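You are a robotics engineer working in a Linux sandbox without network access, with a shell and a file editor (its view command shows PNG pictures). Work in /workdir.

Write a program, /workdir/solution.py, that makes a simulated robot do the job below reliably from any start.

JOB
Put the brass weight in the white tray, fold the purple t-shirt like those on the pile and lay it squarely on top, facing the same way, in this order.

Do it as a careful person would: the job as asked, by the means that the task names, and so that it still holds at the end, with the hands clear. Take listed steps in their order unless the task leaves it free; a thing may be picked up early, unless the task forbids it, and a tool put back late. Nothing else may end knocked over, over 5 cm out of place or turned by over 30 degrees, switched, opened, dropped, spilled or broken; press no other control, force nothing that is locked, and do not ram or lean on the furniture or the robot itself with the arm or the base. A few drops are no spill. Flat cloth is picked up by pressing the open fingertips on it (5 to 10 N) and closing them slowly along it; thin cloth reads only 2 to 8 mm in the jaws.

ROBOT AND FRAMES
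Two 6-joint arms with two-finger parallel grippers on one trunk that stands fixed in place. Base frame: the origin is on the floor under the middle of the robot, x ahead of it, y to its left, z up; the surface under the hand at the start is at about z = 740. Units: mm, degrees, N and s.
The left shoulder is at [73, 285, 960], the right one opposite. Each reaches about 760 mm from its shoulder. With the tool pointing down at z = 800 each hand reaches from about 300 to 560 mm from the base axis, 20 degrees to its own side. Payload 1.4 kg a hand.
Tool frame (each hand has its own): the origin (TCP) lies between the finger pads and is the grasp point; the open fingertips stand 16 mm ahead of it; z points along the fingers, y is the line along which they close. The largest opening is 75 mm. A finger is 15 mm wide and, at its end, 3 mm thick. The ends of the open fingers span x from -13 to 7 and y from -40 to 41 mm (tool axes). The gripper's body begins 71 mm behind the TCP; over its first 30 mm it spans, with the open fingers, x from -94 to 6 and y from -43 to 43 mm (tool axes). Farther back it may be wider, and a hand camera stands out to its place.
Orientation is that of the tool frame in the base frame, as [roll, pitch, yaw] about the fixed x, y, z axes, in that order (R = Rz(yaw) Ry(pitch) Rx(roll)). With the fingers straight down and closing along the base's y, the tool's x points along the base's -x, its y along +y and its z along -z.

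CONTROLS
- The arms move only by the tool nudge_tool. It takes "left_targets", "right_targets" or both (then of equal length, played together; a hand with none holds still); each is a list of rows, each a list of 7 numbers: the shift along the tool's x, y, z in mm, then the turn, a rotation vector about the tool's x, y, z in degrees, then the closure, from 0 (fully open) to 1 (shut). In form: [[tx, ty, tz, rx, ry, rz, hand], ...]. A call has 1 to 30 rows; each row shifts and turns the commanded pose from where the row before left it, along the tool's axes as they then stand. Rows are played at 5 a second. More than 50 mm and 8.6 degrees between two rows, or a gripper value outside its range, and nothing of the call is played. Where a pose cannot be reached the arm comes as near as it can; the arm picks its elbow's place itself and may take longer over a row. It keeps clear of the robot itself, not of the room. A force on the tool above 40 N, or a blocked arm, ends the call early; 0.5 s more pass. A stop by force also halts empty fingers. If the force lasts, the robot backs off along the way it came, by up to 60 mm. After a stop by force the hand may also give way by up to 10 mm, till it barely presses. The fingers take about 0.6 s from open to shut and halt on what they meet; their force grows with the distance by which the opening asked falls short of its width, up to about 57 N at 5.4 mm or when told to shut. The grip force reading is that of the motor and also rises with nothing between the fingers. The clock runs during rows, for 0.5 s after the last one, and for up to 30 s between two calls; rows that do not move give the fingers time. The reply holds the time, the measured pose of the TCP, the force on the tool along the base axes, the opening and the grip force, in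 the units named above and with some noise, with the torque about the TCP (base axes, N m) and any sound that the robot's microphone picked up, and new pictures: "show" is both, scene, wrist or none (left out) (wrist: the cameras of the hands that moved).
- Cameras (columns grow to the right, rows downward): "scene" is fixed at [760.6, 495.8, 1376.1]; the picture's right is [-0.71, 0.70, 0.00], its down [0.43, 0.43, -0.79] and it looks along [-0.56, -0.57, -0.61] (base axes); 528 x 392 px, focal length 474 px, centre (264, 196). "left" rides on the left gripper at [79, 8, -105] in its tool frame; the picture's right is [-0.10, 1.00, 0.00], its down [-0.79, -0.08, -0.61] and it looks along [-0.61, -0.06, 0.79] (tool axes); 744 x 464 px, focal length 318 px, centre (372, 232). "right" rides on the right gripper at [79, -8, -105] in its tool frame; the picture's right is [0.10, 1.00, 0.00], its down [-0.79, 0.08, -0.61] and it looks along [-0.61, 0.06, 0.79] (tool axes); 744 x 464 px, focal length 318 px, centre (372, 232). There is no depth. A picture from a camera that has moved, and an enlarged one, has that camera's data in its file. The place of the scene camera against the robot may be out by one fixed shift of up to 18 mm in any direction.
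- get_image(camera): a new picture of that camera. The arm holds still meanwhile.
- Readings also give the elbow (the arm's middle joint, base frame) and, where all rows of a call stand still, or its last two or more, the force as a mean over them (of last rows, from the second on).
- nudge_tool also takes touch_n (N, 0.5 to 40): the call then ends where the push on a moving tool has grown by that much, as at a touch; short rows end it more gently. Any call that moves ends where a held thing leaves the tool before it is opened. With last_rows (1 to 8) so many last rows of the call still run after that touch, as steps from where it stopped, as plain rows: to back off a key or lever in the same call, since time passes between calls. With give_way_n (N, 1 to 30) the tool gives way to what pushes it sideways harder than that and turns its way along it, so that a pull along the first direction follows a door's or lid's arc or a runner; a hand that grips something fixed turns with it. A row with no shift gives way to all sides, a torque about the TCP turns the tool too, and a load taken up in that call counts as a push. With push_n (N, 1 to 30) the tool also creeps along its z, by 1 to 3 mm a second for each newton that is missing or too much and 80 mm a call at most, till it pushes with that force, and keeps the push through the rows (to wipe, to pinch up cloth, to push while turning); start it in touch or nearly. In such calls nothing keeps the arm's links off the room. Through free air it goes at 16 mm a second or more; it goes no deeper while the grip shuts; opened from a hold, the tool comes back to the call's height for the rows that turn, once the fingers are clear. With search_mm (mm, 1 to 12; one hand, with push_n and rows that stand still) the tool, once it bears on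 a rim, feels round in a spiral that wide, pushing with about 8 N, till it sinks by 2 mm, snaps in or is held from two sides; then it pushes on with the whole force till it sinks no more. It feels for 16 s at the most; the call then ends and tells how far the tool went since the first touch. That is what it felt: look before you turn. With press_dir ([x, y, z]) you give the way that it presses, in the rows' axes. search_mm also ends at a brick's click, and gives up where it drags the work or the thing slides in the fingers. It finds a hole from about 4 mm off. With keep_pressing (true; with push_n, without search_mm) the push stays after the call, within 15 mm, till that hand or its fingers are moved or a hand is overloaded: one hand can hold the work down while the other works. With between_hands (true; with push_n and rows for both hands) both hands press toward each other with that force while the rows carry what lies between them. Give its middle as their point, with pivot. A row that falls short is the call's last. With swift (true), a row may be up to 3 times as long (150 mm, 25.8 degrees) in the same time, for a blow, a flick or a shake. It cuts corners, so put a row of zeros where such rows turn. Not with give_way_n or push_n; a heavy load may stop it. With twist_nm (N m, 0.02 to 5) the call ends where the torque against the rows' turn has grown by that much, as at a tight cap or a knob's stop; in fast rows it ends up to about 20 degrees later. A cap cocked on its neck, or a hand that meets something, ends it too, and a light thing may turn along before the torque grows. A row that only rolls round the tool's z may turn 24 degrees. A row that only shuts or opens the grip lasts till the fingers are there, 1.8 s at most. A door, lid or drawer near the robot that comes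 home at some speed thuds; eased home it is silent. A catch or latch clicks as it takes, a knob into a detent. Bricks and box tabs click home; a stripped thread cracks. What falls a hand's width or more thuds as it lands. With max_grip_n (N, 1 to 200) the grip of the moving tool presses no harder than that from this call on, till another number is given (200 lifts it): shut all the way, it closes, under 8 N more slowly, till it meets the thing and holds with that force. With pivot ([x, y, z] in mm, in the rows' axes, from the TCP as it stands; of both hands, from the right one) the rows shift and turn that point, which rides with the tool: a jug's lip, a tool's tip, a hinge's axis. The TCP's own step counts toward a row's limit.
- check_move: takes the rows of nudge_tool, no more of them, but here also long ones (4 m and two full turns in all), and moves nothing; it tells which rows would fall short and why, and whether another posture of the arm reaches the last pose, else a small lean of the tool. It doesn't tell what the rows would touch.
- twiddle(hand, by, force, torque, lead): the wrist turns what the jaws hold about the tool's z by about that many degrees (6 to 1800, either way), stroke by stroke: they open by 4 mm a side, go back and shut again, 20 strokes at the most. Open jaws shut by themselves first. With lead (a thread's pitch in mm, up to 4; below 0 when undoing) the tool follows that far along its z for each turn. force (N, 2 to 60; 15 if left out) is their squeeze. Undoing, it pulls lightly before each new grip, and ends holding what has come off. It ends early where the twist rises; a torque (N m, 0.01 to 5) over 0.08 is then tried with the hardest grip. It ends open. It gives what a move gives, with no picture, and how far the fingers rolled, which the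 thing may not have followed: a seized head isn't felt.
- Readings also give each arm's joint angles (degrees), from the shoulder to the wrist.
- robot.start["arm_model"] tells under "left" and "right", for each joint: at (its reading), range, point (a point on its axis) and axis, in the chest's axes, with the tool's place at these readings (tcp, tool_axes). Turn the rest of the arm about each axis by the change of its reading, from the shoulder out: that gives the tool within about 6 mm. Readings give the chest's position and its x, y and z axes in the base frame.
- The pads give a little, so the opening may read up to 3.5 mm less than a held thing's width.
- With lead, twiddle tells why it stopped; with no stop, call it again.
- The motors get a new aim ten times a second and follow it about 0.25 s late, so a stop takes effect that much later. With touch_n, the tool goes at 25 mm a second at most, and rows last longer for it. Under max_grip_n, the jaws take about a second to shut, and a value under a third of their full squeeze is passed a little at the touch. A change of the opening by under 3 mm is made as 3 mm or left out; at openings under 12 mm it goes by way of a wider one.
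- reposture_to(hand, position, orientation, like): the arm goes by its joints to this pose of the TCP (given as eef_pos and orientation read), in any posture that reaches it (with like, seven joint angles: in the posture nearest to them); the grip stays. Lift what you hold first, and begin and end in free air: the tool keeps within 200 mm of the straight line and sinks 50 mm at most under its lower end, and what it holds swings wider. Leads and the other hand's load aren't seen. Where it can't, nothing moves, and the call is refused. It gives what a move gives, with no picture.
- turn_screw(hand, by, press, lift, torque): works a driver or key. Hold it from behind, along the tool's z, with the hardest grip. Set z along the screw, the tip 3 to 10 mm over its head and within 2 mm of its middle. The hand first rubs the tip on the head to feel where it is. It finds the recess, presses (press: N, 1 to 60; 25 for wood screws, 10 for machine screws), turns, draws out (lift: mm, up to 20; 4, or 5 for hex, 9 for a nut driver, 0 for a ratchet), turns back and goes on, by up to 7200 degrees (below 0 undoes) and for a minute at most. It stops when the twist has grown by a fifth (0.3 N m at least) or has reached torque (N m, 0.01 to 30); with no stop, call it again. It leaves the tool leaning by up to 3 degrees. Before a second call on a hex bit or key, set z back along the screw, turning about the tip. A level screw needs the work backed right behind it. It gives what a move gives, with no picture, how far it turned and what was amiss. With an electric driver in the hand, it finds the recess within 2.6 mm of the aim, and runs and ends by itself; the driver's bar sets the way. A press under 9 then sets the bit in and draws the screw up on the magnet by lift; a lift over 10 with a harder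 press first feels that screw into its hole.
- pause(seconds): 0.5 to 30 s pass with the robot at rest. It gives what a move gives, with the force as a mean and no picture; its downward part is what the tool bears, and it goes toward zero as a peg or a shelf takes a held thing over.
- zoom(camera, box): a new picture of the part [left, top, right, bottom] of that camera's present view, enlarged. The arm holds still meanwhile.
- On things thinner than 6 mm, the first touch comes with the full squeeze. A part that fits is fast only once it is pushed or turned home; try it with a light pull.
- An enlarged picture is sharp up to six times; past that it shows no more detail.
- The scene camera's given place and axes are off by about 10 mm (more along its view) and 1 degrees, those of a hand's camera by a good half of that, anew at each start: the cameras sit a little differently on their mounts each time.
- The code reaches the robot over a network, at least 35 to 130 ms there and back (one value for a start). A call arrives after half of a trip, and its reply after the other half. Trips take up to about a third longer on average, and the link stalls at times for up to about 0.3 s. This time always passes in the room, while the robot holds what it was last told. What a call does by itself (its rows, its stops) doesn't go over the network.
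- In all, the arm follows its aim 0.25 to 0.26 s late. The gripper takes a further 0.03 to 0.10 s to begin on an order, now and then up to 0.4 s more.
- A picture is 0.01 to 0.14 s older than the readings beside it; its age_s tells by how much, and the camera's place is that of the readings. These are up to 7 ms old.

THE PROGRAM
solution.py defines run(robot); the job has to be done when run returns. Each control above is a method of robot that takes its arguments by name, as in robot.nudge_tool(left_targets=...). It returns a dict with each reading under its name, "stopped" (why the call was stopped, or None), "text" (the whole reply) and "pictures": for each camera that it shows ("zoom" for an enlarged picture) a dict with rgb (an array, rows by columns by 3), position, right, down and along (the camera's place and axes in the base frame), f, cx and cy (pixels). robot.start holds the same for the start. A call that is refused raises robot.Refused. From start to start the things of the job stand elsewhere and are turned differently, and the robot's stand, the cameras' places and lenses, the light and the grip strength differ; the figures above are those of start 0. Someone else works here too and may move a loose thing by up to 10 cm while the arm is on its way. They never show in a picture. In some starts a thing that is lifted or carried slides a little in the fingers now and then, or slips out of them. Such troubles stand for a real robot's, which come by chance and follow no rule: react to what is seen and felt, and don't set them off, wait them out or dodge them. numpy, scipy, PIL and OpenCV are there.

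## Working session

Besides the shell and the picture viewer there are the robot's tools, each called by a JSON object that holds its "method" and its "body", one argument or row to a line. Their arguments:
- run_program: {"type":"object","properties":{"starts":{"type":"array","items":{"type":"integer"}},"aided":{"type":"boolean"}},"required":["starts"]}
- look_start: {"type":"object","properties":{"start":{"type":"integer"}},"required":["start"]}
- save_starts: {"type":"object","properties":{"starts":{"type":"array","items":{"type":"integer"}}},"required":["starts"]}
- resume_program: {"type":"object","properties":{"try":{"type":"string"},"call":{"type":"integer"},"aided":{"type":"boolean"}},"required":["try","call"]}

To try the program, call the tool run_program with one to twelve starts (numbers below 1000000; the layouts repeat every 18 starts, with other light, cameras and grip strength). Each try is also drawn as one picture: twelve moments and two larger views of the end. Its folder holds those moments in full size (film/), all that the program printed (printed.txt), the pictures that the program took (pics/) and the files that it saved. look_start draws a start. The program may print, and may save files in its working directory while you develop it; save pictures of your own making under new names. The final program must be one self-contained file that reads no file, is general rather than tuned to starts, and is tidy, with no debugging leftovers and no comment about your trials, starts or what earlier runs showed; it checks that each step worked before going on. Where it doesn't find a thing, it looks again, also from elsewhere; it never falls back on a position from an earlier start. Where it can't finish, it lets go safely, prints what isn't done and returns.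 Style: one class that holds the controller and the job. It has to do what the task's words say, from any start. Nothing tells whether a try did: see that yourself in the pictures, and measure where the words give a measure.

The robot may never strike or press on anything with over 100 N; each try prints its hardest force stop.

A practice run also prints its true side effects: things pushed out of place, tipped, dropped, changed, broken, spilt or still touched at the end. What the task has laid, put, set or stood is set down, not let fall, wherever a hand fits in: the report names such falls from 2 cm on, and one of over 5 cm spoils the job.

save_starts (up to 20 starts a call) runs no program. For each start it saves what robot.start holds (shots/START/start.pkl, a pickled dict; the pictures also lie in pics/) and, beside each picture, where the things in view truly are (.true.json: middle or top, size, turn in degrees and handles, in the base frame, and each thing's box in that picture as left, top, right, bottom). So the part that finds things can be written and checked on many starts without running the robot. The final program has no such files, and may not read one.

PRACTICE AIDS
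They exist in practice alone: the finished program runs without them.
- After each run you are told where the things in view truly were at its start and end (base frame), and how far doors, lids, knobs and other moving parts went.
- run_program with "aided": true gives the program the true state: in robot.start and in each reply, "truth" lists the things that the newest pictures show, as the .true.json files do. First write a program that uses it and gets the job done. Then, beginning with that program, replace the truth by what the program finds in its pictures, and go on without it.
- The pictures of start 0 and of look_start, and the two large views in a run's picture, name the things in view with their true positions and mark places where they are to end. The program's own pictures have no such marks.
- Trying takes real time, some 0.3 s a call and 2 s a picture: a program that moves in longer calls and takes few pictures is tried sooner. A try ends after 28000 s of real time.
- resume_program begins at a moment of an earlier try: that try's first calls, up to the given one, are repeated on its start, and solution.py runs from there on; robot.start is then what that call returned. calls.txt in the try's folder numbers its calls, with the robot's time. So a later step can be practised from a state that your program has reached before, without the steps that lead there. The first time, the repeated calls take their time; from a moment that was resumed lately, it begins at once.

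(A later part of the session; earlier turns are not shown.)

View /workdir/dev/t.png

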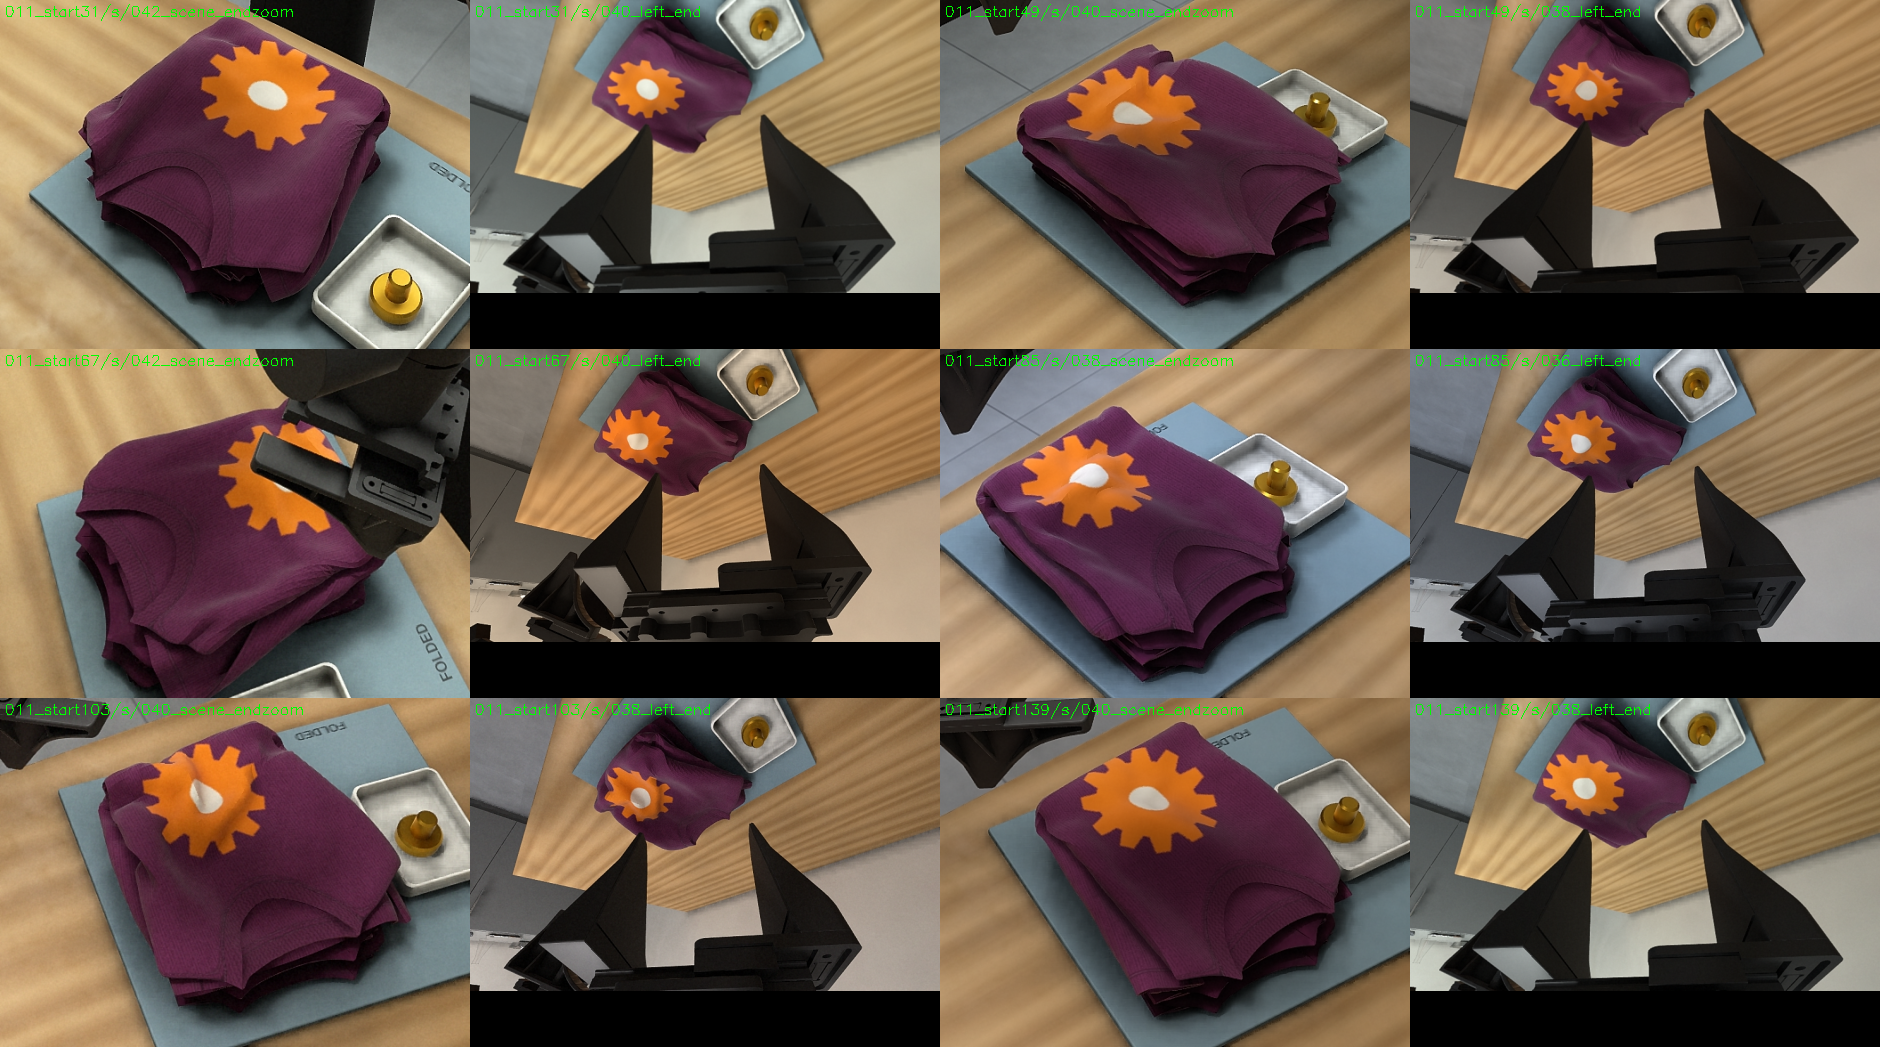

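```bash
cd /workdir && ls && ls dev && cat dev/lib.py dev/v2.py
```

```text
dev
pics
runs
shots
solution.py
start0
__pycache__
blank.png
crop.py
exp.py
lay.py
lib.py
m_left.png
m_right.png
m_scene.png
mont.py
probe2.py
probe3.py
probe_an.py
seq.py
seq2.py
seq3.py
t.png
t1.py
t2.py
tile.py
tl.sh
v2.py
vis.py
import numpy as np, os, time, pickle, cv2
from scipy.spatial.transform import Rotation as Rot
H=('left','right')
DOWN=np.diag([-1.,1.,-1.])
def rv(v): return Rot.from_rotvec(np.asarray(v,float),degrees=True).as_matrix()
def logr(R): return Rot.from_matrix(R).as_rotvec(degrees=True)
def rz(a): return rv([0,0,a])
def eul(o): return Rot.from_euler('xyz',o,degrees=True).as_matrix()
def unit(v): v=np.asarray(v,float); return v/np.linalg.norm(v)
def startno(): return int(os.getcwd().split('start')[-1].split('_')[0])
def axrot(a,t):
    K=np.array([[0,-a[2],a[1]],[a[2],0,-a[0]],[-a[1],a[0],0]])
    return np.eye(3)+np.sin(t)*K+(1-np.cos(t))*K@K
J=[0,1,3,4,5,6]
class Kin:
    def __init__(s,m,chest=(0,0,960)):
        s.at=np.array(m['at'])[J]; s.rng=np.array(m['range'])[J]
        s.pt=np.array(m['point'])[J]+chest; s.ax=np.array([unit(a) for a in np.array(m['axis'])[J]])
        s.tcp=np.array(m['tcp'])+chest; s.R=Rot.from_matrix(np.array(m['tool_axes']).T).as_matrix()
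    def fk(s,q,full=False):
        R=np.eye(3); t=np.zeros(3); P=[];A=[]
        for a,p,d in zip(s.ax,s.pt,np.radians(q-s.at)):
            P.append(R@p+t);A.append(R@a)
            Q=axrot(a,d); t=t+R@(p-Q@p); R=R@Q
        if full: return R@s.tcp+t,R@s.R,np.array(P),np.array(A)
        return R@s.tcp+t,R@s.R
    def ik(s,p,R,q=None,n=40):
        q=s.at.copy() if q is None else np.array(q,float)
        for i in range(n):
            p0,R0,P,A=s.fk(q,True)
            e=np.r_[p-p0,200*np.radians(logr(R@R0.T))]
            if np.linalg.norm(e)<0.2: break
            Jm=np.vstack([np.cross(A,p0-P).T,200*A.T])
            d=np.degrees(np.linalg.solve(Jm.T@Jm+30*np.eye(6),Jm.T@e))
            d*=min(1,20/np.abs(d).max())
            q=np.clip(q+d,s.rng[:,0],s.rng[:,1])
        return q,np.linalg.norm(e)
class Bot:
    def __init__(s,robot):
        s.r=robot; s.last=robot.start
        am=robot.start.get('arm_model') or pickle.load(open('/workdir/shots/0/start.pkl','rb'))['arm_model']
        s.kin={h:Kin(am[h]) for h in H}
        s.cmd={h:s.pose(h) for h in H}
        s.grip={h:(1.0 if s.last[h+'_gripper_width']<15 else max(0,1-s.last[h+'_gripper_width']/75)) for h in H}
        s.log=[]; s.t0=time.time(); s.n=0
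    def pose(s,h): return np.array(s.last[h+'_eef_pos'],float),eul(s.last[h+'_orientation'])
    def q(s,h): return np.array(s.last[h+'_joint angles'])[J]
    def say(s,tag,hs=H):
        r=s.last
        for h in hs:
            p,R=s.pose(h)
            print(f"{tag:10s} {h[0]} t={r['time']:.1f}/{time.time()-s.t0:.0f} p={p} dp={np.round(p-s.cmd[h][0],1)} dR={np.round(logr(R@s.cmd[h][1].T),1)} F={r.get(h+'_mean force',r[h+'_contact_force'])} w={r[h+'_gripper_width']} g={r[h+'_grip_force']} {r['stopped'] or ''}")
        extra={k:v for k,v in r.items() if not k.startswith(('left_','right_','chest')) and k not in('text','time','pictures','truth','stopped','arm_model') and 'joints allow' not in k}
        if extra: print('      ',extra)
    def play(s,paths,tag='',**kw):
        """paths: hand -> list of (p,R,g) absolute"""
        n=len(next(iter(paths.values())))
        for a in range(0,n,30):
            args={}
            for h,path in paths.items():
                p0,R0=s.cmd[h]; rows=[]
                for p,R,g in path[a:a+30]:
                    g=s.grip[h] if g is None else g
                    rows.append([*map(float,R0.T@(p-p0)),*map(float,logr(R0.T@R)),float(g)]); p0,R0=np.array(p,float),R; s.grip[h]=g
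                s.cmd[h]=(p0,R0); args[h+'_targets']=rows
            s.last=s.r.nudge_tool(**args,**kw)
            if s.last['stopped'] or 'out of reach' in s.last['text']:
                s.say(tag,list(paths)); raise RuntimeError('stopped')
        s.say(tag,list(paths))
        return s.last
    def move(s,goals,speed=200,turn=40,hold=0,tag='move',**kw):
        """goals: hand -> (p,R,g) or list of them"""
        goals={h:(g if isinstance(g,list) else [g]) for h,g in goals.items()}
        paths={h:[] for h in goals}; cur={h:s.cmd[h] for h in goals}
        for i in range(len(next(iter(goals.values())))):
            n=1; seg={}
            for h in goals:
                p,R,g=(list(goals[h][i])+[None,None])[:3]
                p=cur[h][0] if p is None else np.array(p,float); R=cur[h][1] if R is None else R
                w=logr(cur[h][1].T@R); seg[h]=(p,R,g,w)
                n=max(n,np.linalg.norm(p-cur[h][0])/(speed/5),np.linalg.norm(w)/(turn/5))
            n=int(np.ceil(n))
            for h,(p,R,g,w) in seg.items():
                for k in range(1,n+1): paths[h].append((cur[h][0]+(p-cur[h][0])*k/n,cur[h][1]@rv(w*k/n),g))
                cur[h]=(p,R)
        for h in paths: paths[h]+=[paths[h][-1]]*hold
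        return s.play(paths,tag,**kw)
    def sync(s,h): s.cmd[h]=s.pose(h)
    def snap(s,cam,tag='',box=None):
        r=s.r.get_image(camera=cam) if box is None else s.r.zoom(camera=cam,box=[int(b) for b in box])
        pic=next(iter(r['pictures'].values()))
        s.n+=1
        rec=dict(cam=cam,tag=tag,pic=pic,truth=r.get('truth'),state={k:v for k,v in s.last.items() if k.startswith(('left_','right_','time'))},cmd=dict(s.cmd))
        os.makedirs('s',exist_ok=True)
        pickle.dump(rec,open(f's/{s.n:03d}_{cam}_{tag}.pkl','wb'))
        cv2.imwrite(f's/{s.n:03d}_{cam}_{tag}.png',pic['rgb'][:,:,::-1])
        s.truth=r.get('truth')
        return pic
    def shirt(s,truth=None):
        for o in truth or s.truth or []:
            if o['name']=='purple t-shirt': return o
def project(pic,P):
    d=np.asarray(P,float)-pic['position']; z=d@pic['along']
    return np.stack([pic['cx']+pic['f']*(d@pic['right'])/z,pic['cy']+pic['f']*(d@pic['down'])/z],-1)
def topview(pic,x0,x1,y0,y1,z=742,res=1.0):
    """rows: x from x1 (top) to x0; cols: y from y1 (left) to y0"""
    X,Y=np.meshgrid(np.arange(x1,x0,-res),np.arange(y1,y0,-res),indexing='ij')
    P=np.stack([X,Y,X*0+z],-1); uv=project(pic,P).astype(np.float32)
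    uv[(P-pic['position'])@pic['along']<10]=-10
    return cv2.remap(pic['rgb'],uv[...,0]-.5,uv[...,1]-.5,cv2.INTER_LINEAR)

BASE={'left':np.array([60,300,960.]),'right':np.array([60,-300,960.])}
HULL=np.array([[80,0,-105,22],[0,0,12,10]]+[[x,y,z,0] for x in(-94,10) for y in(-50,50) for z in(-70,-100)],float)
def aik(h,p,R):
    """vectorised; returns q2..q6 and the margin to the limits (deg)"""
    x,z=R[...,0],R[...,2]
    W=p-166.3*z-44*x-BASE[h]
    az=np.arctan2(W[...,1],W[...,0]); c,s_=np.cos(az),np.sin(az)
    zr=z[...,0]*c+z[...,1]*s_; zn=-z[...,0]*s_+z[...,1]*c
    pit=np.arctan2(-z[...,2],zr)
    r=np.hypot(W[...,0],W[...,1])-20-74*np.cos(pit); hh=W[...,2]+74*np.sin(pit)
    d=np.hypot(r,hh); a,b=264,252.24
    el=np.degrees(np.arccos(np.clip((d*d-a*a-b*b)/(2*a*b),-1,1)))
    q2=np.degrees(np.arctan2(r,hh)-np.arccos(np.clip((d*d+a*a-b*b)/(2*a*d),-1,1)))
    q3=el+13.76; q4=np.degrees(pit)-(q2+q3-90); q5=np.degrees(np.arcsin(np.clip(zn,-1,1)))
    x0=np.stack([-np.sin(pit)*c,-np.sin(pit)*s_,-np.cos(pit)],-1)
    q6=np.degrees(np.arctan2((np.cross(x0,x)*z).sum(-1),(x0*x).sum(-1)))
    pts=p[...,None,:]+np.einsum('...ij,kj->...ki',R,HULL[:,:3])
    clear=(np.maximum(pts[...,0]-164,pts[...,2]-880)-HULL[:,3]).min(-1)
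    m=np.min([clear,(514-d),175-q3,88-abs(q4),88-abs(q5),118-abs(q6),118-q2,q2+88],axis=0)
    return np.stack([np.degrees(az),q2,q3,q4,q5,q6],-1),m
TIP=12.
def tool(yaw,a=0,b=0):
    """a: fingers lean along the yaw direction, b: to its left"""
    e=np.stack(np.broadcast_arrays(yaw,b,-np.asarray(a)),-1).astype(float)
    return Rot.from_euler('ZXY',e.reshape(-1,3),degrees=True).as_matrix().reshape(e.shape[:-1]+(3,3))@DOWN
def lean(h,tip,yaw,ar=(-30,50),br=(-50,50),a0=0,b0=0,wb=1,need=8,dz=(0,)):
    A,B=np.meshgrid(np.arange(ar[0],ar[1]+.1,2.5),np.arange(br[0],br[1]+.1,2.5)); A=A.ravel();B=B.ravel()
    R=tool(yaw,A,B); m=np.min([aik(h,tip+[0,0,k]-TIP*R[...,2],R)[1] for k in dz],0)
    i=np.argmin((A-a0)**2+wb*(B-b0)**2+1000*np.maximum(need-m,0))
    return tip-TIP*R[i][:,2],R[i],(A[i],B[i],round(m[i],1))
def thing(T,name): return [o for o in T if o['name']==name and 'centre' in o]
def tolog():
    import sys; sys.stdout=open('log.txt','w',buffering=1); np.set_printoptions(precision=1,suppress=True,linewidth=200,legacy='1.25')

def guard(f):
    def run(robot):
        import traceback,sys
        tolog()
        try: f(robot)
        except Exception: print('EXC',traceback.format_exc()[-600:])
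    return run
from lib import *
A=np.array; Z=A([0,0,1.]); X=A([1.,0,0]); Y=A([0,1.,0])
def az(h,p): return np.degrees(np.arctan2(p[1]-BASE[h][1],p[0]-BASE[h][0]))
def margin(h,tip,R): return aik(h,tip-TIP*R[...,2],R)[1]
def fit(h,tip,R,need=8,least=None):
    t=np.arange(-30 if least is None else least,95,1.); ax=rz(az(h,tip))@[0,-1,0]
    Rs=Rot.from_rotvec(t[:,None]*ax,degrees=True).as_matrix()@R
    return Rs[np.argmin(abs(t)+100*np.maximum(need-margin(h,tip,Rs),0))]
SP=A([[0, 0, 0, 0, 50], [0, 67, 0, 1, 49], [0, 151, 2, -8, 32], [0, 214, -4, 0, 49], [0, 317, 50, 12, 34], [1, 1, 6, 1, 53], [1, 31, 38, 50, 45], [1, 123, -23, 42, 58], [1, 203, -12, 24, 59], [1, 257, -1, -8, 49], [2, 82, 0, 69, 31], [2, 53, -7, 75, 22], [3, 17, 2, -4, 31], [3, 84, 45, 26, 7], [4, -92, 3, -56, 9], [4, -83, -33, -68, 7],[4,-83,33,-68,7], [4, -21, 11, -20, 20], [4, 79, 2, -106, 13]])
NM=['up','fo','j4','j5','ha']
def spheres(h,tip,R):
    p=tip-TIP*R[:,2]
    q,_=aik(h,p,R); a,q2,q3,q4,q5,q6=np.radians(q); e=A([np.cos(a),np.sin(a),0]); n=np.cross(Z,e)
    S=BASE[h]+20*e; E=S+264*(np.sin(q2)*e+np.cos(q2)*Z); W=p-166.3*R[:,2]-44*R[:,0]; pit=q2+q3+q4-np.pi/2
    d=np.cos(pit)*e-np.sin(pit)*Z; J4=W-74*d; up=np.sin(pit)*e+np.cos(pit)*Z
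    F=lambda o,x:np.c_[x,n,np.cross(x,n),o]
    Fs=A([F(S,unit(E-S)),F(E,unit(J4-E)),F(J4,d),np.c_[R[:,2],np.cross(up,R[:,2]),up,W],np.c_[R,p]])
    return np.einsum('kij,kj->ki',Fs[SP[:,0]],np.c_[SP[:,1:4],np.ones(len(SP))])
def gap(L,Rr):
    d=np.linalg.norm(spheres('left',*L[:2])[:,None]-spheres('right',*Rr[:2]),axis=2)-SP[:,4]-SP[:,4,None]
    i,j=np.unravel_index(d.argmin(),d.shape); return round(d[i,j]),NM[SP[i,0]],NM[SP[j,0]]
class B2(Bot):
    """at[h] = (tip, R, opening) as commanded"""
    def __init__(s,robot):
        s.dry=robot is None
        if s.dry: s.at={'left':(A([274,16,941.]),DOWN,75),'right':(A([355,-285,941.]),DOWN,75)}; return
        super().__init__(robot)
        s.at={h:(s.tip(h),s.pose(h)[1],0 if s.width(h)<12 else s.width(h)) for h in H}
    def width(s,h): return s.last[h+'_gripper_width']
    def tip(s,h):
        if s.dry: return s.at[h][0].copy()
        p,R=s.pose(h); return p+TIP*R[:,2]
    def run(s,paths,tag,**kw):
        n=len(next(iter(paths.values())))
        full={h:paths.get(h,[s.at[h]]*n) for h in H}
        g=min(gap(a,b) for a,b in list(zip(full['left'],full['right']))[::-2])
        m={h:round(min(margin(h,p,R) for p,R,_ in paths[h])) for h in paths}
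        for h in paths: s.at[h]=paths[h][-1]
        tl={h:round(np.degrees(np.arccos(min(1,-s.at[h][1][2,2])))) for h in paths}
        if s.dry: s.rep.append((tag,n,g,m,tl)); return
        print(f'  [{tag}] rows {n} gap {g} margin {m} tilt {tl}')
        s.play({h:[(p-TIP*R[:,2],R,np.clip(1-w/75,0,1)) for p,R,w in path] for h,path in paths.items()},tag,**kw)
    def go(s,goals,speed=200,turn=36,rest=0,tag='go',**kw):
        goals={h:(g if isinstance(g,list) else [g]) for h,g in goals.items()}
        paths={h:[s.at[h]] for h in goals}
        for step in zip(*goals.values()):
            seg={}; n=1
            for h,g in zip(goals,step):
                p0,R0,w0=paths[h][-1]; p,R,w=[a if b is None else b for a,b in zip(paths[h][-1],list(g)+[None,None])]
                p=A(p,float); R=fit(h,p,R,7.5); seg[h]=(p0,p-p0,R0,logr(R0.T@R),w)
                n=max(n,np.linalg.norm(p-p0)*5/speed,np.linalg.norm(seg[h][3])*5/turn)
            n=int(np.ceil(n))
            while True:
                rows={h:[(p0+d*k/n,fit(h,p0+d*k/n,R0@rv(r*k/n),4),w) for k in range(1,n+1)] for h,(p0,d,R0,r,w) in seg.items()}
                if all(np.linalg.norm(logr(a[1].T@b[1]))<8.5 for h in rows for a,b in zip([paths[h][-1]]+rows[h],rows[h])): break
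                n+=1; assert n<80,(tag,seg)
            for h in rows: paths[h]+=rows[h]
        s.run({h:p[1:]+p[-1:]*rest for h,p in paths.items()},tag,**kw)
    def stance(s,h,p,yaw,a0=0,b=0):
        a=np.arange(-30,45.,1); R=tool(yaw,a,b); m=np.min([margin(h,p+k*Z,R) for k in (-18,20)],0)
        return R[np.argmin(abs(a-a0)+100*np.maximum(8-m,0))]
    def pinch(s,G,depth=14,step=6,tag='pinch'):
        """G: hand -> (point, R, opening)"""
        s.go({h:[(p+80*Z,R,w),(p+20*Z,R,w)] for h,(p,R,w) in G.items()},tag=tag+'0')
        for h in G: s.snap(h,tag+'0')
        op=max(g[2] for g in G.values()); paths={}
        for h,(p,R,w) in G.items():
            p=p+(p-s.tip(h))*[1,1,0]; ws=list(np.arange(op-step,11.9,-step))+[0,0,0]
            paths[h]=[(p+k*Z,R,w) for k in (8,-4,-depth,-depth)]+[(p-(depth+.3*(i%2))*Z,R,min(w,v)) for i,v in enumerate(ws,1)]
        s.run(paths,tag)
        for h in G: s.snap(h,tag)
    def snap(s,*a,**k):
        if not s.dry: return super().snap(*a,**k)
    def look(s,tag,cams=('scene',)):
        if s.dry: return
        sh=None
        for c in cams:
            s.snap(c,tag); sh=s.shirt() or sh
        print('LOOK',tag,sh and {k:(np.array(v).astype(int).tolist() if k!='lies_open' else v) for k,v in sh.items() if k not in('name','box')})
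        return sh
    def weight(s,T):
        w=A(thing(T,'brass weight')[0]['centre']); t=A(thing(T,'white tray')[0]['centre']); h='left'
        w[2]=760; t[2]=772; R=s.stance(h,w,az(h,w))
        s.go({h:[(w+120*Z,R,52),(w+45*Z,)],'right':[([330,-420,920],DOWN),(None,)]},tag='w0')
        if not s.dry: s.snap(h,'weight'); w=A(thing(s.truth,'brass weight')[0]['centre']); w[2]=760; R=s.stance(h,w,az(h,w))
        s.go({h:[(w+45*Z,R),(w-8*Z,)]},speed=100,tag='w1')
        s.go({h:(None,None,0)},max_grip_n=30,rest=1,tag='w2')
        R2=rz(az(h,t)-az(h,w))@R
        s.go({h:[(w+110*Z,),(t+100*Z,R2),(t+30*Z,)]},tag='w3'); s.snap(h,'tray')
        s.go({h:(t-6*Z,)},speed=60,tag='w4'); s.go({h:(None,None,38)},max_grip_n=200,tag='w5')
        s.go({h:(t+120*Z,)},tag='w6')
    def strip(s,sh,half):
        C=A(sh['corners']); hm=A(sh['own_corners'][:2]).mean(0); C=C[np.argsort(C[:,0])]; near=C[:2][np.argsort(C[:2,1])]; far=C[2:][np.argsort(C[2:,1])]
        E=[n+unit(f-n)*half for n,f in zip(near,far)]; d=unit(far[0]-near[0])+unit(far[1]-near[1]); yaw=np.degrees(np.arctan2(d[1],d[0]))
        w=(E[1]-E[0])@rz(yaw)[:,1]; print('STRIP',(E[0]+E[1])/2,yaw,w)
        return (E[0]+E[1])/2,yaw,w
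```

```bash
cd /workdir && cat dev/seq.py dev/seq3.py dev/vis.py dev/lay.py solution.py dev/tl.sh dev/crop.py
```

```text
from v2 import *
def lift(h,p,R):
    R=fit(h,p,R); low=(p+R@[80,0,-117])[2]-22
    return p+max(0,756-low)*Z,R
def seq(b,T,hr=190,extra=30,D=405,hemyaw=None,style=0,inset=14,half=215,op2=30,th=0,u=90,gap2=0):
    L,Rt='left','right'
    sh=thing(T,'purple t-shirt')[0]; xh=sh['corners'][0][0]; yc=sh['centre'][1]
    pile=max(thing(T,'folded purple t-shirt'),key=lambda o:o['centre'][2]); py=pile['yaw']+90; pc=A(pile['centre']); pc[2]=790
    b.weight(T)
    xa=np.clip(xh-55,265,300); ye=min(pc[1]-95-115*abs(np.sin(np.radians(py)))-22,-50)
    ph=A([xh+20,yc+u,744]); yl=az(L,ph) if hemyaw is None else hemyaw
    b.go({L:([300,0,880],tool(yl,15))},tag='toHem')
    b.pinch({L:(ph,b.stance(L,ph,yl),30)},tag='hem')
    hold=A([245,max(yc+u+60,-150),830.]); yaw=np.degrees(np.arctan2(yc+u-hold[1],xh+415-hold[0]))
    b.go({L:[(ph+30*Z,),(hold,rv([-50,0,0])@tool(yl+yaw))],Rt:[(None,),([450,-380,900],tool(0,10))]},speed=150,tag='drag')
    sh=b.look('drag',('scene','right'))
    if b.dry: sy=yaw; ps=hold*[1,1,0]+rz(yaw)@[380,0,744]
    else:
        n=A(sh['neck']); r=A(sh['own_corners'][2])-n
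        sy=np.degrees(np.arctan2(r[1],r[0])-np.arctan2(-252,-88)); ps=n+rz(sy)@[-20,u,0]; ps[2]=744
    yr=(sy+az(Rt,ps))/2
    b.pinch({Rt:(ps,b.stance(Rt,ps,yr),30)},tag='shoulder')
    d=rz(th)[:,0]; side=rz(th)[:,1]; a0=A([xa+20,ye,740.])
    def line(t,z,tl=55):
        p=a0+side*t+z*Z
        return (p,rv([-tl,0,0])@tool(th+max(yl,yl+(-25-yl)*(tl-30)/40),8)),lift(Rt,p+D*d,tool(yr-sy+th,0,20*(tl-30)/38*(z<300)))
    def lines(pts,**k):
        r=[line(*p) for p in pts]; b.go({L:[x[0] for x in r],Rt:[x[1] for x in r]},**k)
    b.go({L:(hold+30*Z,),Rt:(ps+100*Z,)},tag='up')
    lines([(0,370)],tag='top',rest=2); b.look('top',('scene','left','right'))
    t0=-hr-extra
    lines([(t0/2,(370+hr)/2+10,66),(t0,hr,68)],speed=150,tag='rev'); b.look('rev')
    lines([(t0*(1-t),16+(hr-16)*(1-t),68-38*t) for t in (.25,.5,.75,1)],speed=150,tag='laid'); b.look('laid')
    b.go({h:(None,None,30) for h in H},tag='open')
    b.go({L:[(b.at[L][0]+[0,30,70],),([xa+130,ye+60,950],tool(-45,25),75)],Rt:[(b.at[Rt][0]+[0,10,70],),([xa+130,ye-200,980],tool(15,20),75)]},tag='view')
    sh=b.look('strip',('scene','left','right'))
    if style is None: return
    if b.dry: hm=a0-20*d-side*92; yaw=th; w=185; m=hm+d*half
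    else: m,yaw,w=b.strip(sh,half)
    m[2]=746; side=rz(yaw)[:,1]; s=w/2-inset; P={L:m+s*side,Rt:m-s*side}
    if style==0: R0={L:b.stance(L,P[L],az(L,P[L]),20),Rt:b.stance(Rt,P[Rt],yaw+45,25)}
    if style==1: R0={L:b.stance(L,P[L],yaw-75,18),Rt:b.stance(Rt,P[Rt],yaw+75,28)}
    if style==2: R0={L:b.stance(L,P[L],yaw,10,-15),Rt:b.stance(Rt,P[Rt],yaw,10,15)}
    b.pinch({h:(P[h],R0[h],op2) for h in H},tag='half')
    s+=gap2/2
    def pair(pts,**k):
        G={h:[] for h in H}
        for c,a in pts:
            for h,sg in ((L,1),(Rt,-1)): G[h].append((c+sg*s*rz(a)[:,1],rz(a-yaw)@R0[h]))
        b.go(G,**k)
    d=rz(py)[:,0]
    pair([(m+100*Z,yaw)],speed=150,tag='h1'); b.look('h1')
    pair([(m+310*Z,yaw)],speed=150,tag='h2'); b.look('h2',('scene','left','right'))
    pair([(pc+d*135+265*Z,py),(pc+d*135+215*Z,py)],rest=2,tag='over'); b.look('over',('scene','left','right'))
    pair([(pc+d*70+190*Z,py),(pc-d*20+125*Z,py)],speed=120,tag='mid'); b.look('mid')
    pair([(pc-d*108+22*Z,py)],speed=120,tag='down'); b.look('down',('scene','left','right'))
    b.go({h:(None,None,30) for h in H},tag='open')
    b.go({h:[(b.at[h][0]-25*b.at[h][1][:,2]-10*d,),(b.at[h][0]+[-20,sg*40,90],),(pc+[-60,sg*150,190],tool(-sg*40,20),75)] for h,sg in ((L,1),(Rt,-1))},tag='away')
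    b.look('end',('scene','left','right'))
    if not b.dry:
        pic=b.r.start['pictures']['scene']; uv=project(pic,pc); r=pic['f']*200/np.linalg.norm(pc-pic['position']); hh,ww=pic['rgb'].shape[:2]
        b.snap('scene','endzoom',[max(uv[0]-r,0),max(uv[1]-r*.75,0),min(uv[0]+r,ww),min(uv[1]+r*.75,hh)])
if __name__=='__main__':
    from lay import layout
    import sys
    kw=eval('dict(%s)'%' '.join(sys.argv[1:])); out={}
    for k in range(18):
        b=B2(None); b.rep=[]
        try: seq(b,layout(k),**kw)
        except AssertionError as e: print(k,e)
        for i,(tag,n,g,m,tl) in enumerate(b.rep): out.setdefault((i,tag),[]).append((k,n,g,m,tl))
    for (i,tag),v in out.items():
        print(f'{tag:10s} rows',max(x[1] for x in v),'gap',min((x[2],x[0]) for x in v),*[f"{h} m {min((x[3][h],x[0]) for x in v)} tilt {min(x[4][h] for x in v)}-{max((x[4][h],x[0]) for x in v)}" for h in v[0][3]])
from vis import *
L,Rt='left','right'
def zoomat(b,c,tag,rad=200):
    pic=b.scene; uv=project(pic,c); r=pic['f']*rad/np.linalg.norm(c-pic['position']); hh,ww=pic['rgb'].shape[:2]
    b.snap('scene',tag,[max(uv[0]-r,0),max(uv[1]-r*.75,0),min(uv[0]+r,ww),min(uv[1]+r*.75,hh)])
def second(b,T,inset=40,half=215,op2=60,gap2=10,yl=-85,yr=85,al=22,ar=26,depth=14,stop=None,over=135,vs=150):
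    pile=max(thing(T,'folded purple t-shirt'),key=lambda o:o['centre'][2]); py=pile['yaw']+90; pc=A(pile['centre']); pc[2]=790
    b.scene=b.snap('scene','strip')
    if b.dry: m,yaw,w=A([479,-129,746.]),0,180
    else: m,yaw,w=b.strip(b.shirt(),half)
    m[2]=746; side=rz(yaw)[:,1]; s=w/2-inset; P={L:m+s*side,Rt:m-s*side}
    R0={L:b.stance(L,P[L],yaw+yl,al),Rt:b.stance(Rt,P[Rt],yaw+yr,ar)}
    calibrate(b)
    Q=edgepinch(b,{h:(P[h]-4*X,R0[h],op2,sg*side) for h,sg in ((L,1),(Rt,-1))},inset,depth=depth)
    m=(Q[L]+Q[Rt])/2; m[2]=746; s=(Q[L]-Q[Rt])@side/2+gap2/2; print('SPAN',Q,2*s)
    def pair(pts,**k):
        G={h:[] for h in H}
        for c,a in pts:
            for h,sg in ((L,1),(Rt,-1)): G[h].append((c+sg*s*rz(a)[:,1],rz(a-yaw)@R0[h]))
        b.go(G,**k)
    d=rz(py)[:,0]
    pair([(m+150*Z,yaw)],speed=vs,tag='h1'); b.look('h1',('scene','left','right'))
    pair([(m+290*Z,yaw)],speed=vs,tag='h2'); b.look('h2',('scene','left','right'))
    if stop: return
    pair([(pc+d*over+255*Z,py),(pc+d*over+215*Z,py)],rest=2,tag='over'); b.look('over')
    pair([(pc+d*70+190*Z,py),(pc-d*20+125*Z,py)],speed=120,tag='mid'); b.look('mid')
    pair([(pc-d*100+26*Z,py)],speed=120,tag='down'); b.look('down')
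    b.go({h:(None,None,30) for h in H},tag='open')
    b.go({h:[(b.at[h][0]-25*b.at[h][1][:,2]-10*d,),(b.at[h][0]+[-20,sg*40,90],),(pc+[-60,sg*150,190],tool(-sg*40,20),75)] for h,sg in ((L,1),(Rt,-1))},tag='away')
    b.look('end',('scene','left','right'))
    if not b.dry: zoomat(b,pc,'endzoom')
if __name__=='__main__':
    from seq2 import dry; dry(second)
from v2 import *
from scipy.optimize import least_squares
APEX=A([3,0,16.])
def purple(rgb):
    f=np.log(cv2.GaussianBlur(rgb.astype(np.float32),(0,0),1.0)+8)
    return (f[...,0]+f[...,2])/2-f[...,1]
def sample(img,pic,P,fill=0):
    uv=(project(pic,P)-.5).astype(np.float32); uv[(P-pic['position'])@pic['along']<10]=-10
    return cv2.remap(img,uv[...,0],uv[...,1],cv2.INTER_LINEAR,borderValue=fill)
def apexes(wide,narrow,p,R):
    a,b=[np.log(cv2.GaussianBlur(x['rgb'].astype(np.float32),(0,0),1.0)+10) for x in(wide,narrow)]
    d=b-a; d=(d-np.median(d,axis=(0,1))).max(-1); out=[]
    for sg in(-1,1):
        u,v=project(wide,p+R@(APEX+[0,sg*39,0])).astype(int); win=d[v-45:v+70,u-50:u+50]
        n,lab,st,_=cv2.connectedComponentsWithStats((win>max(.2,.3*np.percentile(win,95))).astype(np.uint8))
        ys,xs=np.nonzero(lab==1+st[1:,4].argmax()); out.append((u-50+xs[ys<=ys.min()+1].mean()+.5,v-45+ys.min()+.5))
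    return A(out)
def calibrate(b,hands=H):
    b.go({h:(None,None,75) for h in hands},tag='cal',rest=2); W={h:b.snap(h,'cal1') for h in hands}
    b.go({h:(None,None,14) for h in hands},tag='cal'); b.mount={}
    for h in hands:
        p,R=b.pose(h); uv=apexes(W[h],b.snap(h,'cal2'),p,R); P=A([p+R@(APEX+[0,sg*39,0]) for sg in(-1,1)])
        r=least_squares(lambda d:(project(W[h],P-R@d)-uv).ravel(),np.zeros(3)); b.mount[h]=r.x; print('MOUNT',h,r.x,r.fun)
def inset(b,h,out,tag='ins'):
    """how far the cloth's edge lies beyond the fingertips, along out"""
    pic=dict(b.snap(h,tag)); p,R=b.pose(h); pic['position']=pic['position']+R@b.mount[h]
    t=np.arange(50,-40,-.5); P=p+R@APEX+t[:,None,None]*out+np.linspace(-12,12,9)[:,None]*np.cross(Z,out)
    m=sample(purple(pic['rgb']),pic,P).mean(1)>.3
    ok=np.nonzero(m[1:]&~m[:-1])[0]
    return t[ok[np.argmin(abs(t[ok]-12))]] if len(ok) else None
def edgepinch(b,G,want,depth=14,step=6,tag='half',tol=3):
    """G: hand -> (point,R,opening,out)"""
    b.go({h:[(g[0]+80*Z,g[1],g[2]),(g[0]+20*Z,)] for h,g in G.items()},tag=tag+'0')
    P={h:g[0]+(g[0]-b.tip(h))*[1,1,0] for h,g in G.items()}; todo=list(G); got={}
    for attempt in range(3):
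        off=list(todo)
        for i in range(4):
            b.go({h:[(b.at[h][0]*[1,1,0]+(P[h][2]+24)*Z,None,G[h][2]),(P[h]+24*Z,),(P[h]-depth*Z,)] for h in off},speed=80,tag='press')
            for h in list(off):
                v=inset(b,h,G[h][3]); print('INSET',h,v); got[h]=v
                if v is None or abs(v-want)<=tol: off.remove(h)
                else: P[h]=P[h]+G[h][3]*(v-want)*.85
            if not off: break
        ws=list(np.arange(G[todo[0]][2]-step,11.9,-step))+[0,0,0]
        b.run({h:[(b.at[h][0]-.3*(i%2)*Z,b.at[h][1],v) for i,v in enumerate(ws,1)] for h in todo},tag)
        for h in todo: b.snap(h,tag)
        todo=[h for h in todo if b.width(h)<.8]
        if not todo: break
        want+=4
    return {h:b.tip(h) for h in G}
import sys; sys.path.insert(0,'/workdir/dev')
from lib import *
import json,glob
def layout(k):
    T={}
    for f in sorted(glob.glob(f'/workdir/shots/{k}/**/*.true.json',recursive=True)):
        d=json.load(open(f)); d=d if isinstance(d,list) else d.get('things',d)
        for o in d:
            if 'centre' in o: T[(o['name'],round(o['centre'][2]))]=o
    return list(T.values())
if __name__=='__main__':
    for k in range(18):
        T=layout(k); sh=thing(T,'purple t-shirt')[0]; p=max(thing(T,'folded purple t-shirt'),key=lambda o:o['centre'][2]); b=thing(T,'shirt pile board')[0]; t=thing(T,'white tray')[0]; w=thing(T,'brass weight')[0]
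        print(k,sh['corners'][0][0],sh['centre'][1],'pile',p['centre'][:2],round(p['yaw']+90),'board',b['centre'][:2],b['yaw'],'tray',t['centre'][:2],t['yaw'],'w',w['centre'][:2])
    print([o['name'] for o in T]); print(sh); print(p)
import sys; sys.path.insert(0,'/workdir/dev')
from seq import seq
from seq3 import *
V={13:dict(inset=8,op2=50,gap2=8),31:dict(inset=14,op2=50,gap2=8),49:dict(inset=8,op2=70,gap2=8),67:dict(inset=14,op2=70,gap2=16),85:dict(inset=20,op2=70,gap2=16),103:dict(inset=11,op2=60,gap2=0),139:dict(inset=11,op2=60,gap2=24),175:dict(inset=11,op2=42,gap2=8)}
@guard
def run(robot):
    v=V[startno()]; print(v); b=B2(robot); T=robot.start['truth']
    seq(b,T,style=None,hemyaw=-25,hr=185); second(b,T,**v)
#!/bin/bash
# tl.sh RUN W "starts" "tags"
F=""; n=0; for t in $4; do n=$((n+1)); done
for s in $3; do for t in $4; do f=$(ls /workdir/runs/$1_start$s/s/*_$t.png 2>/dev/null | tail -1); F="$F ${f:-/workdir/dev/blank.png}"; done; done
python /workdir/dev/tile.py $2 ${5:-$n} $F
import sys,glob; sys.path.insert(0,'/workdir/dev')
from lib import *
from tile import tile
run,w,starts,tags=sys.argv[1],int(sys.argv[2]),sys.argv[3].split(),sys.argv[4].split()
ims=[]
for s in starts:
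    for t in tags:
        f=sorted(glob.glob(f'/workdir/runs/{run}_start{s}*/s/*_{t}.pkl') if not os.path.exists(f'/workdir/runs/{run}_start{s}') else glob.glob(f'/workdir/runs/{run}_start{s}/s/*_{t}.pkl'))
        if not f: ims.append(np.zeros((w,w,3),np.uint8)); continue
        d=pickle.load(open(f[-1],'rb')); pic=d['pic']; sh=thing(d['truth'] or [],'purple t-shirt'); c=np.array(sh[0]['centre'] if sh else [450,0,800.])
        uv=project(pic,c); r=pic['f']*230/((c-pic['position'])@pic['along']); k=w/2/r
        im=cv2.warpAffine(pic['rgb'][:,:,::-1],np.array([[k,0,w/2-k*uv[0]],[0,k,w/2-k*uv[1]]]),(w,w),flags=cv2.INTER_CUBIC)
        im=(255*(im/255)**.7).astype(np.uint8); cv2.putText(im,f'{s} {t}',(4,16),0,.5,(0,255,0),1); ims.append(im)
tile(ims,'/workdir/dev/t.png',w,int(sys.argv[5]) if len(sys.argv)>5 else len(tags))
```

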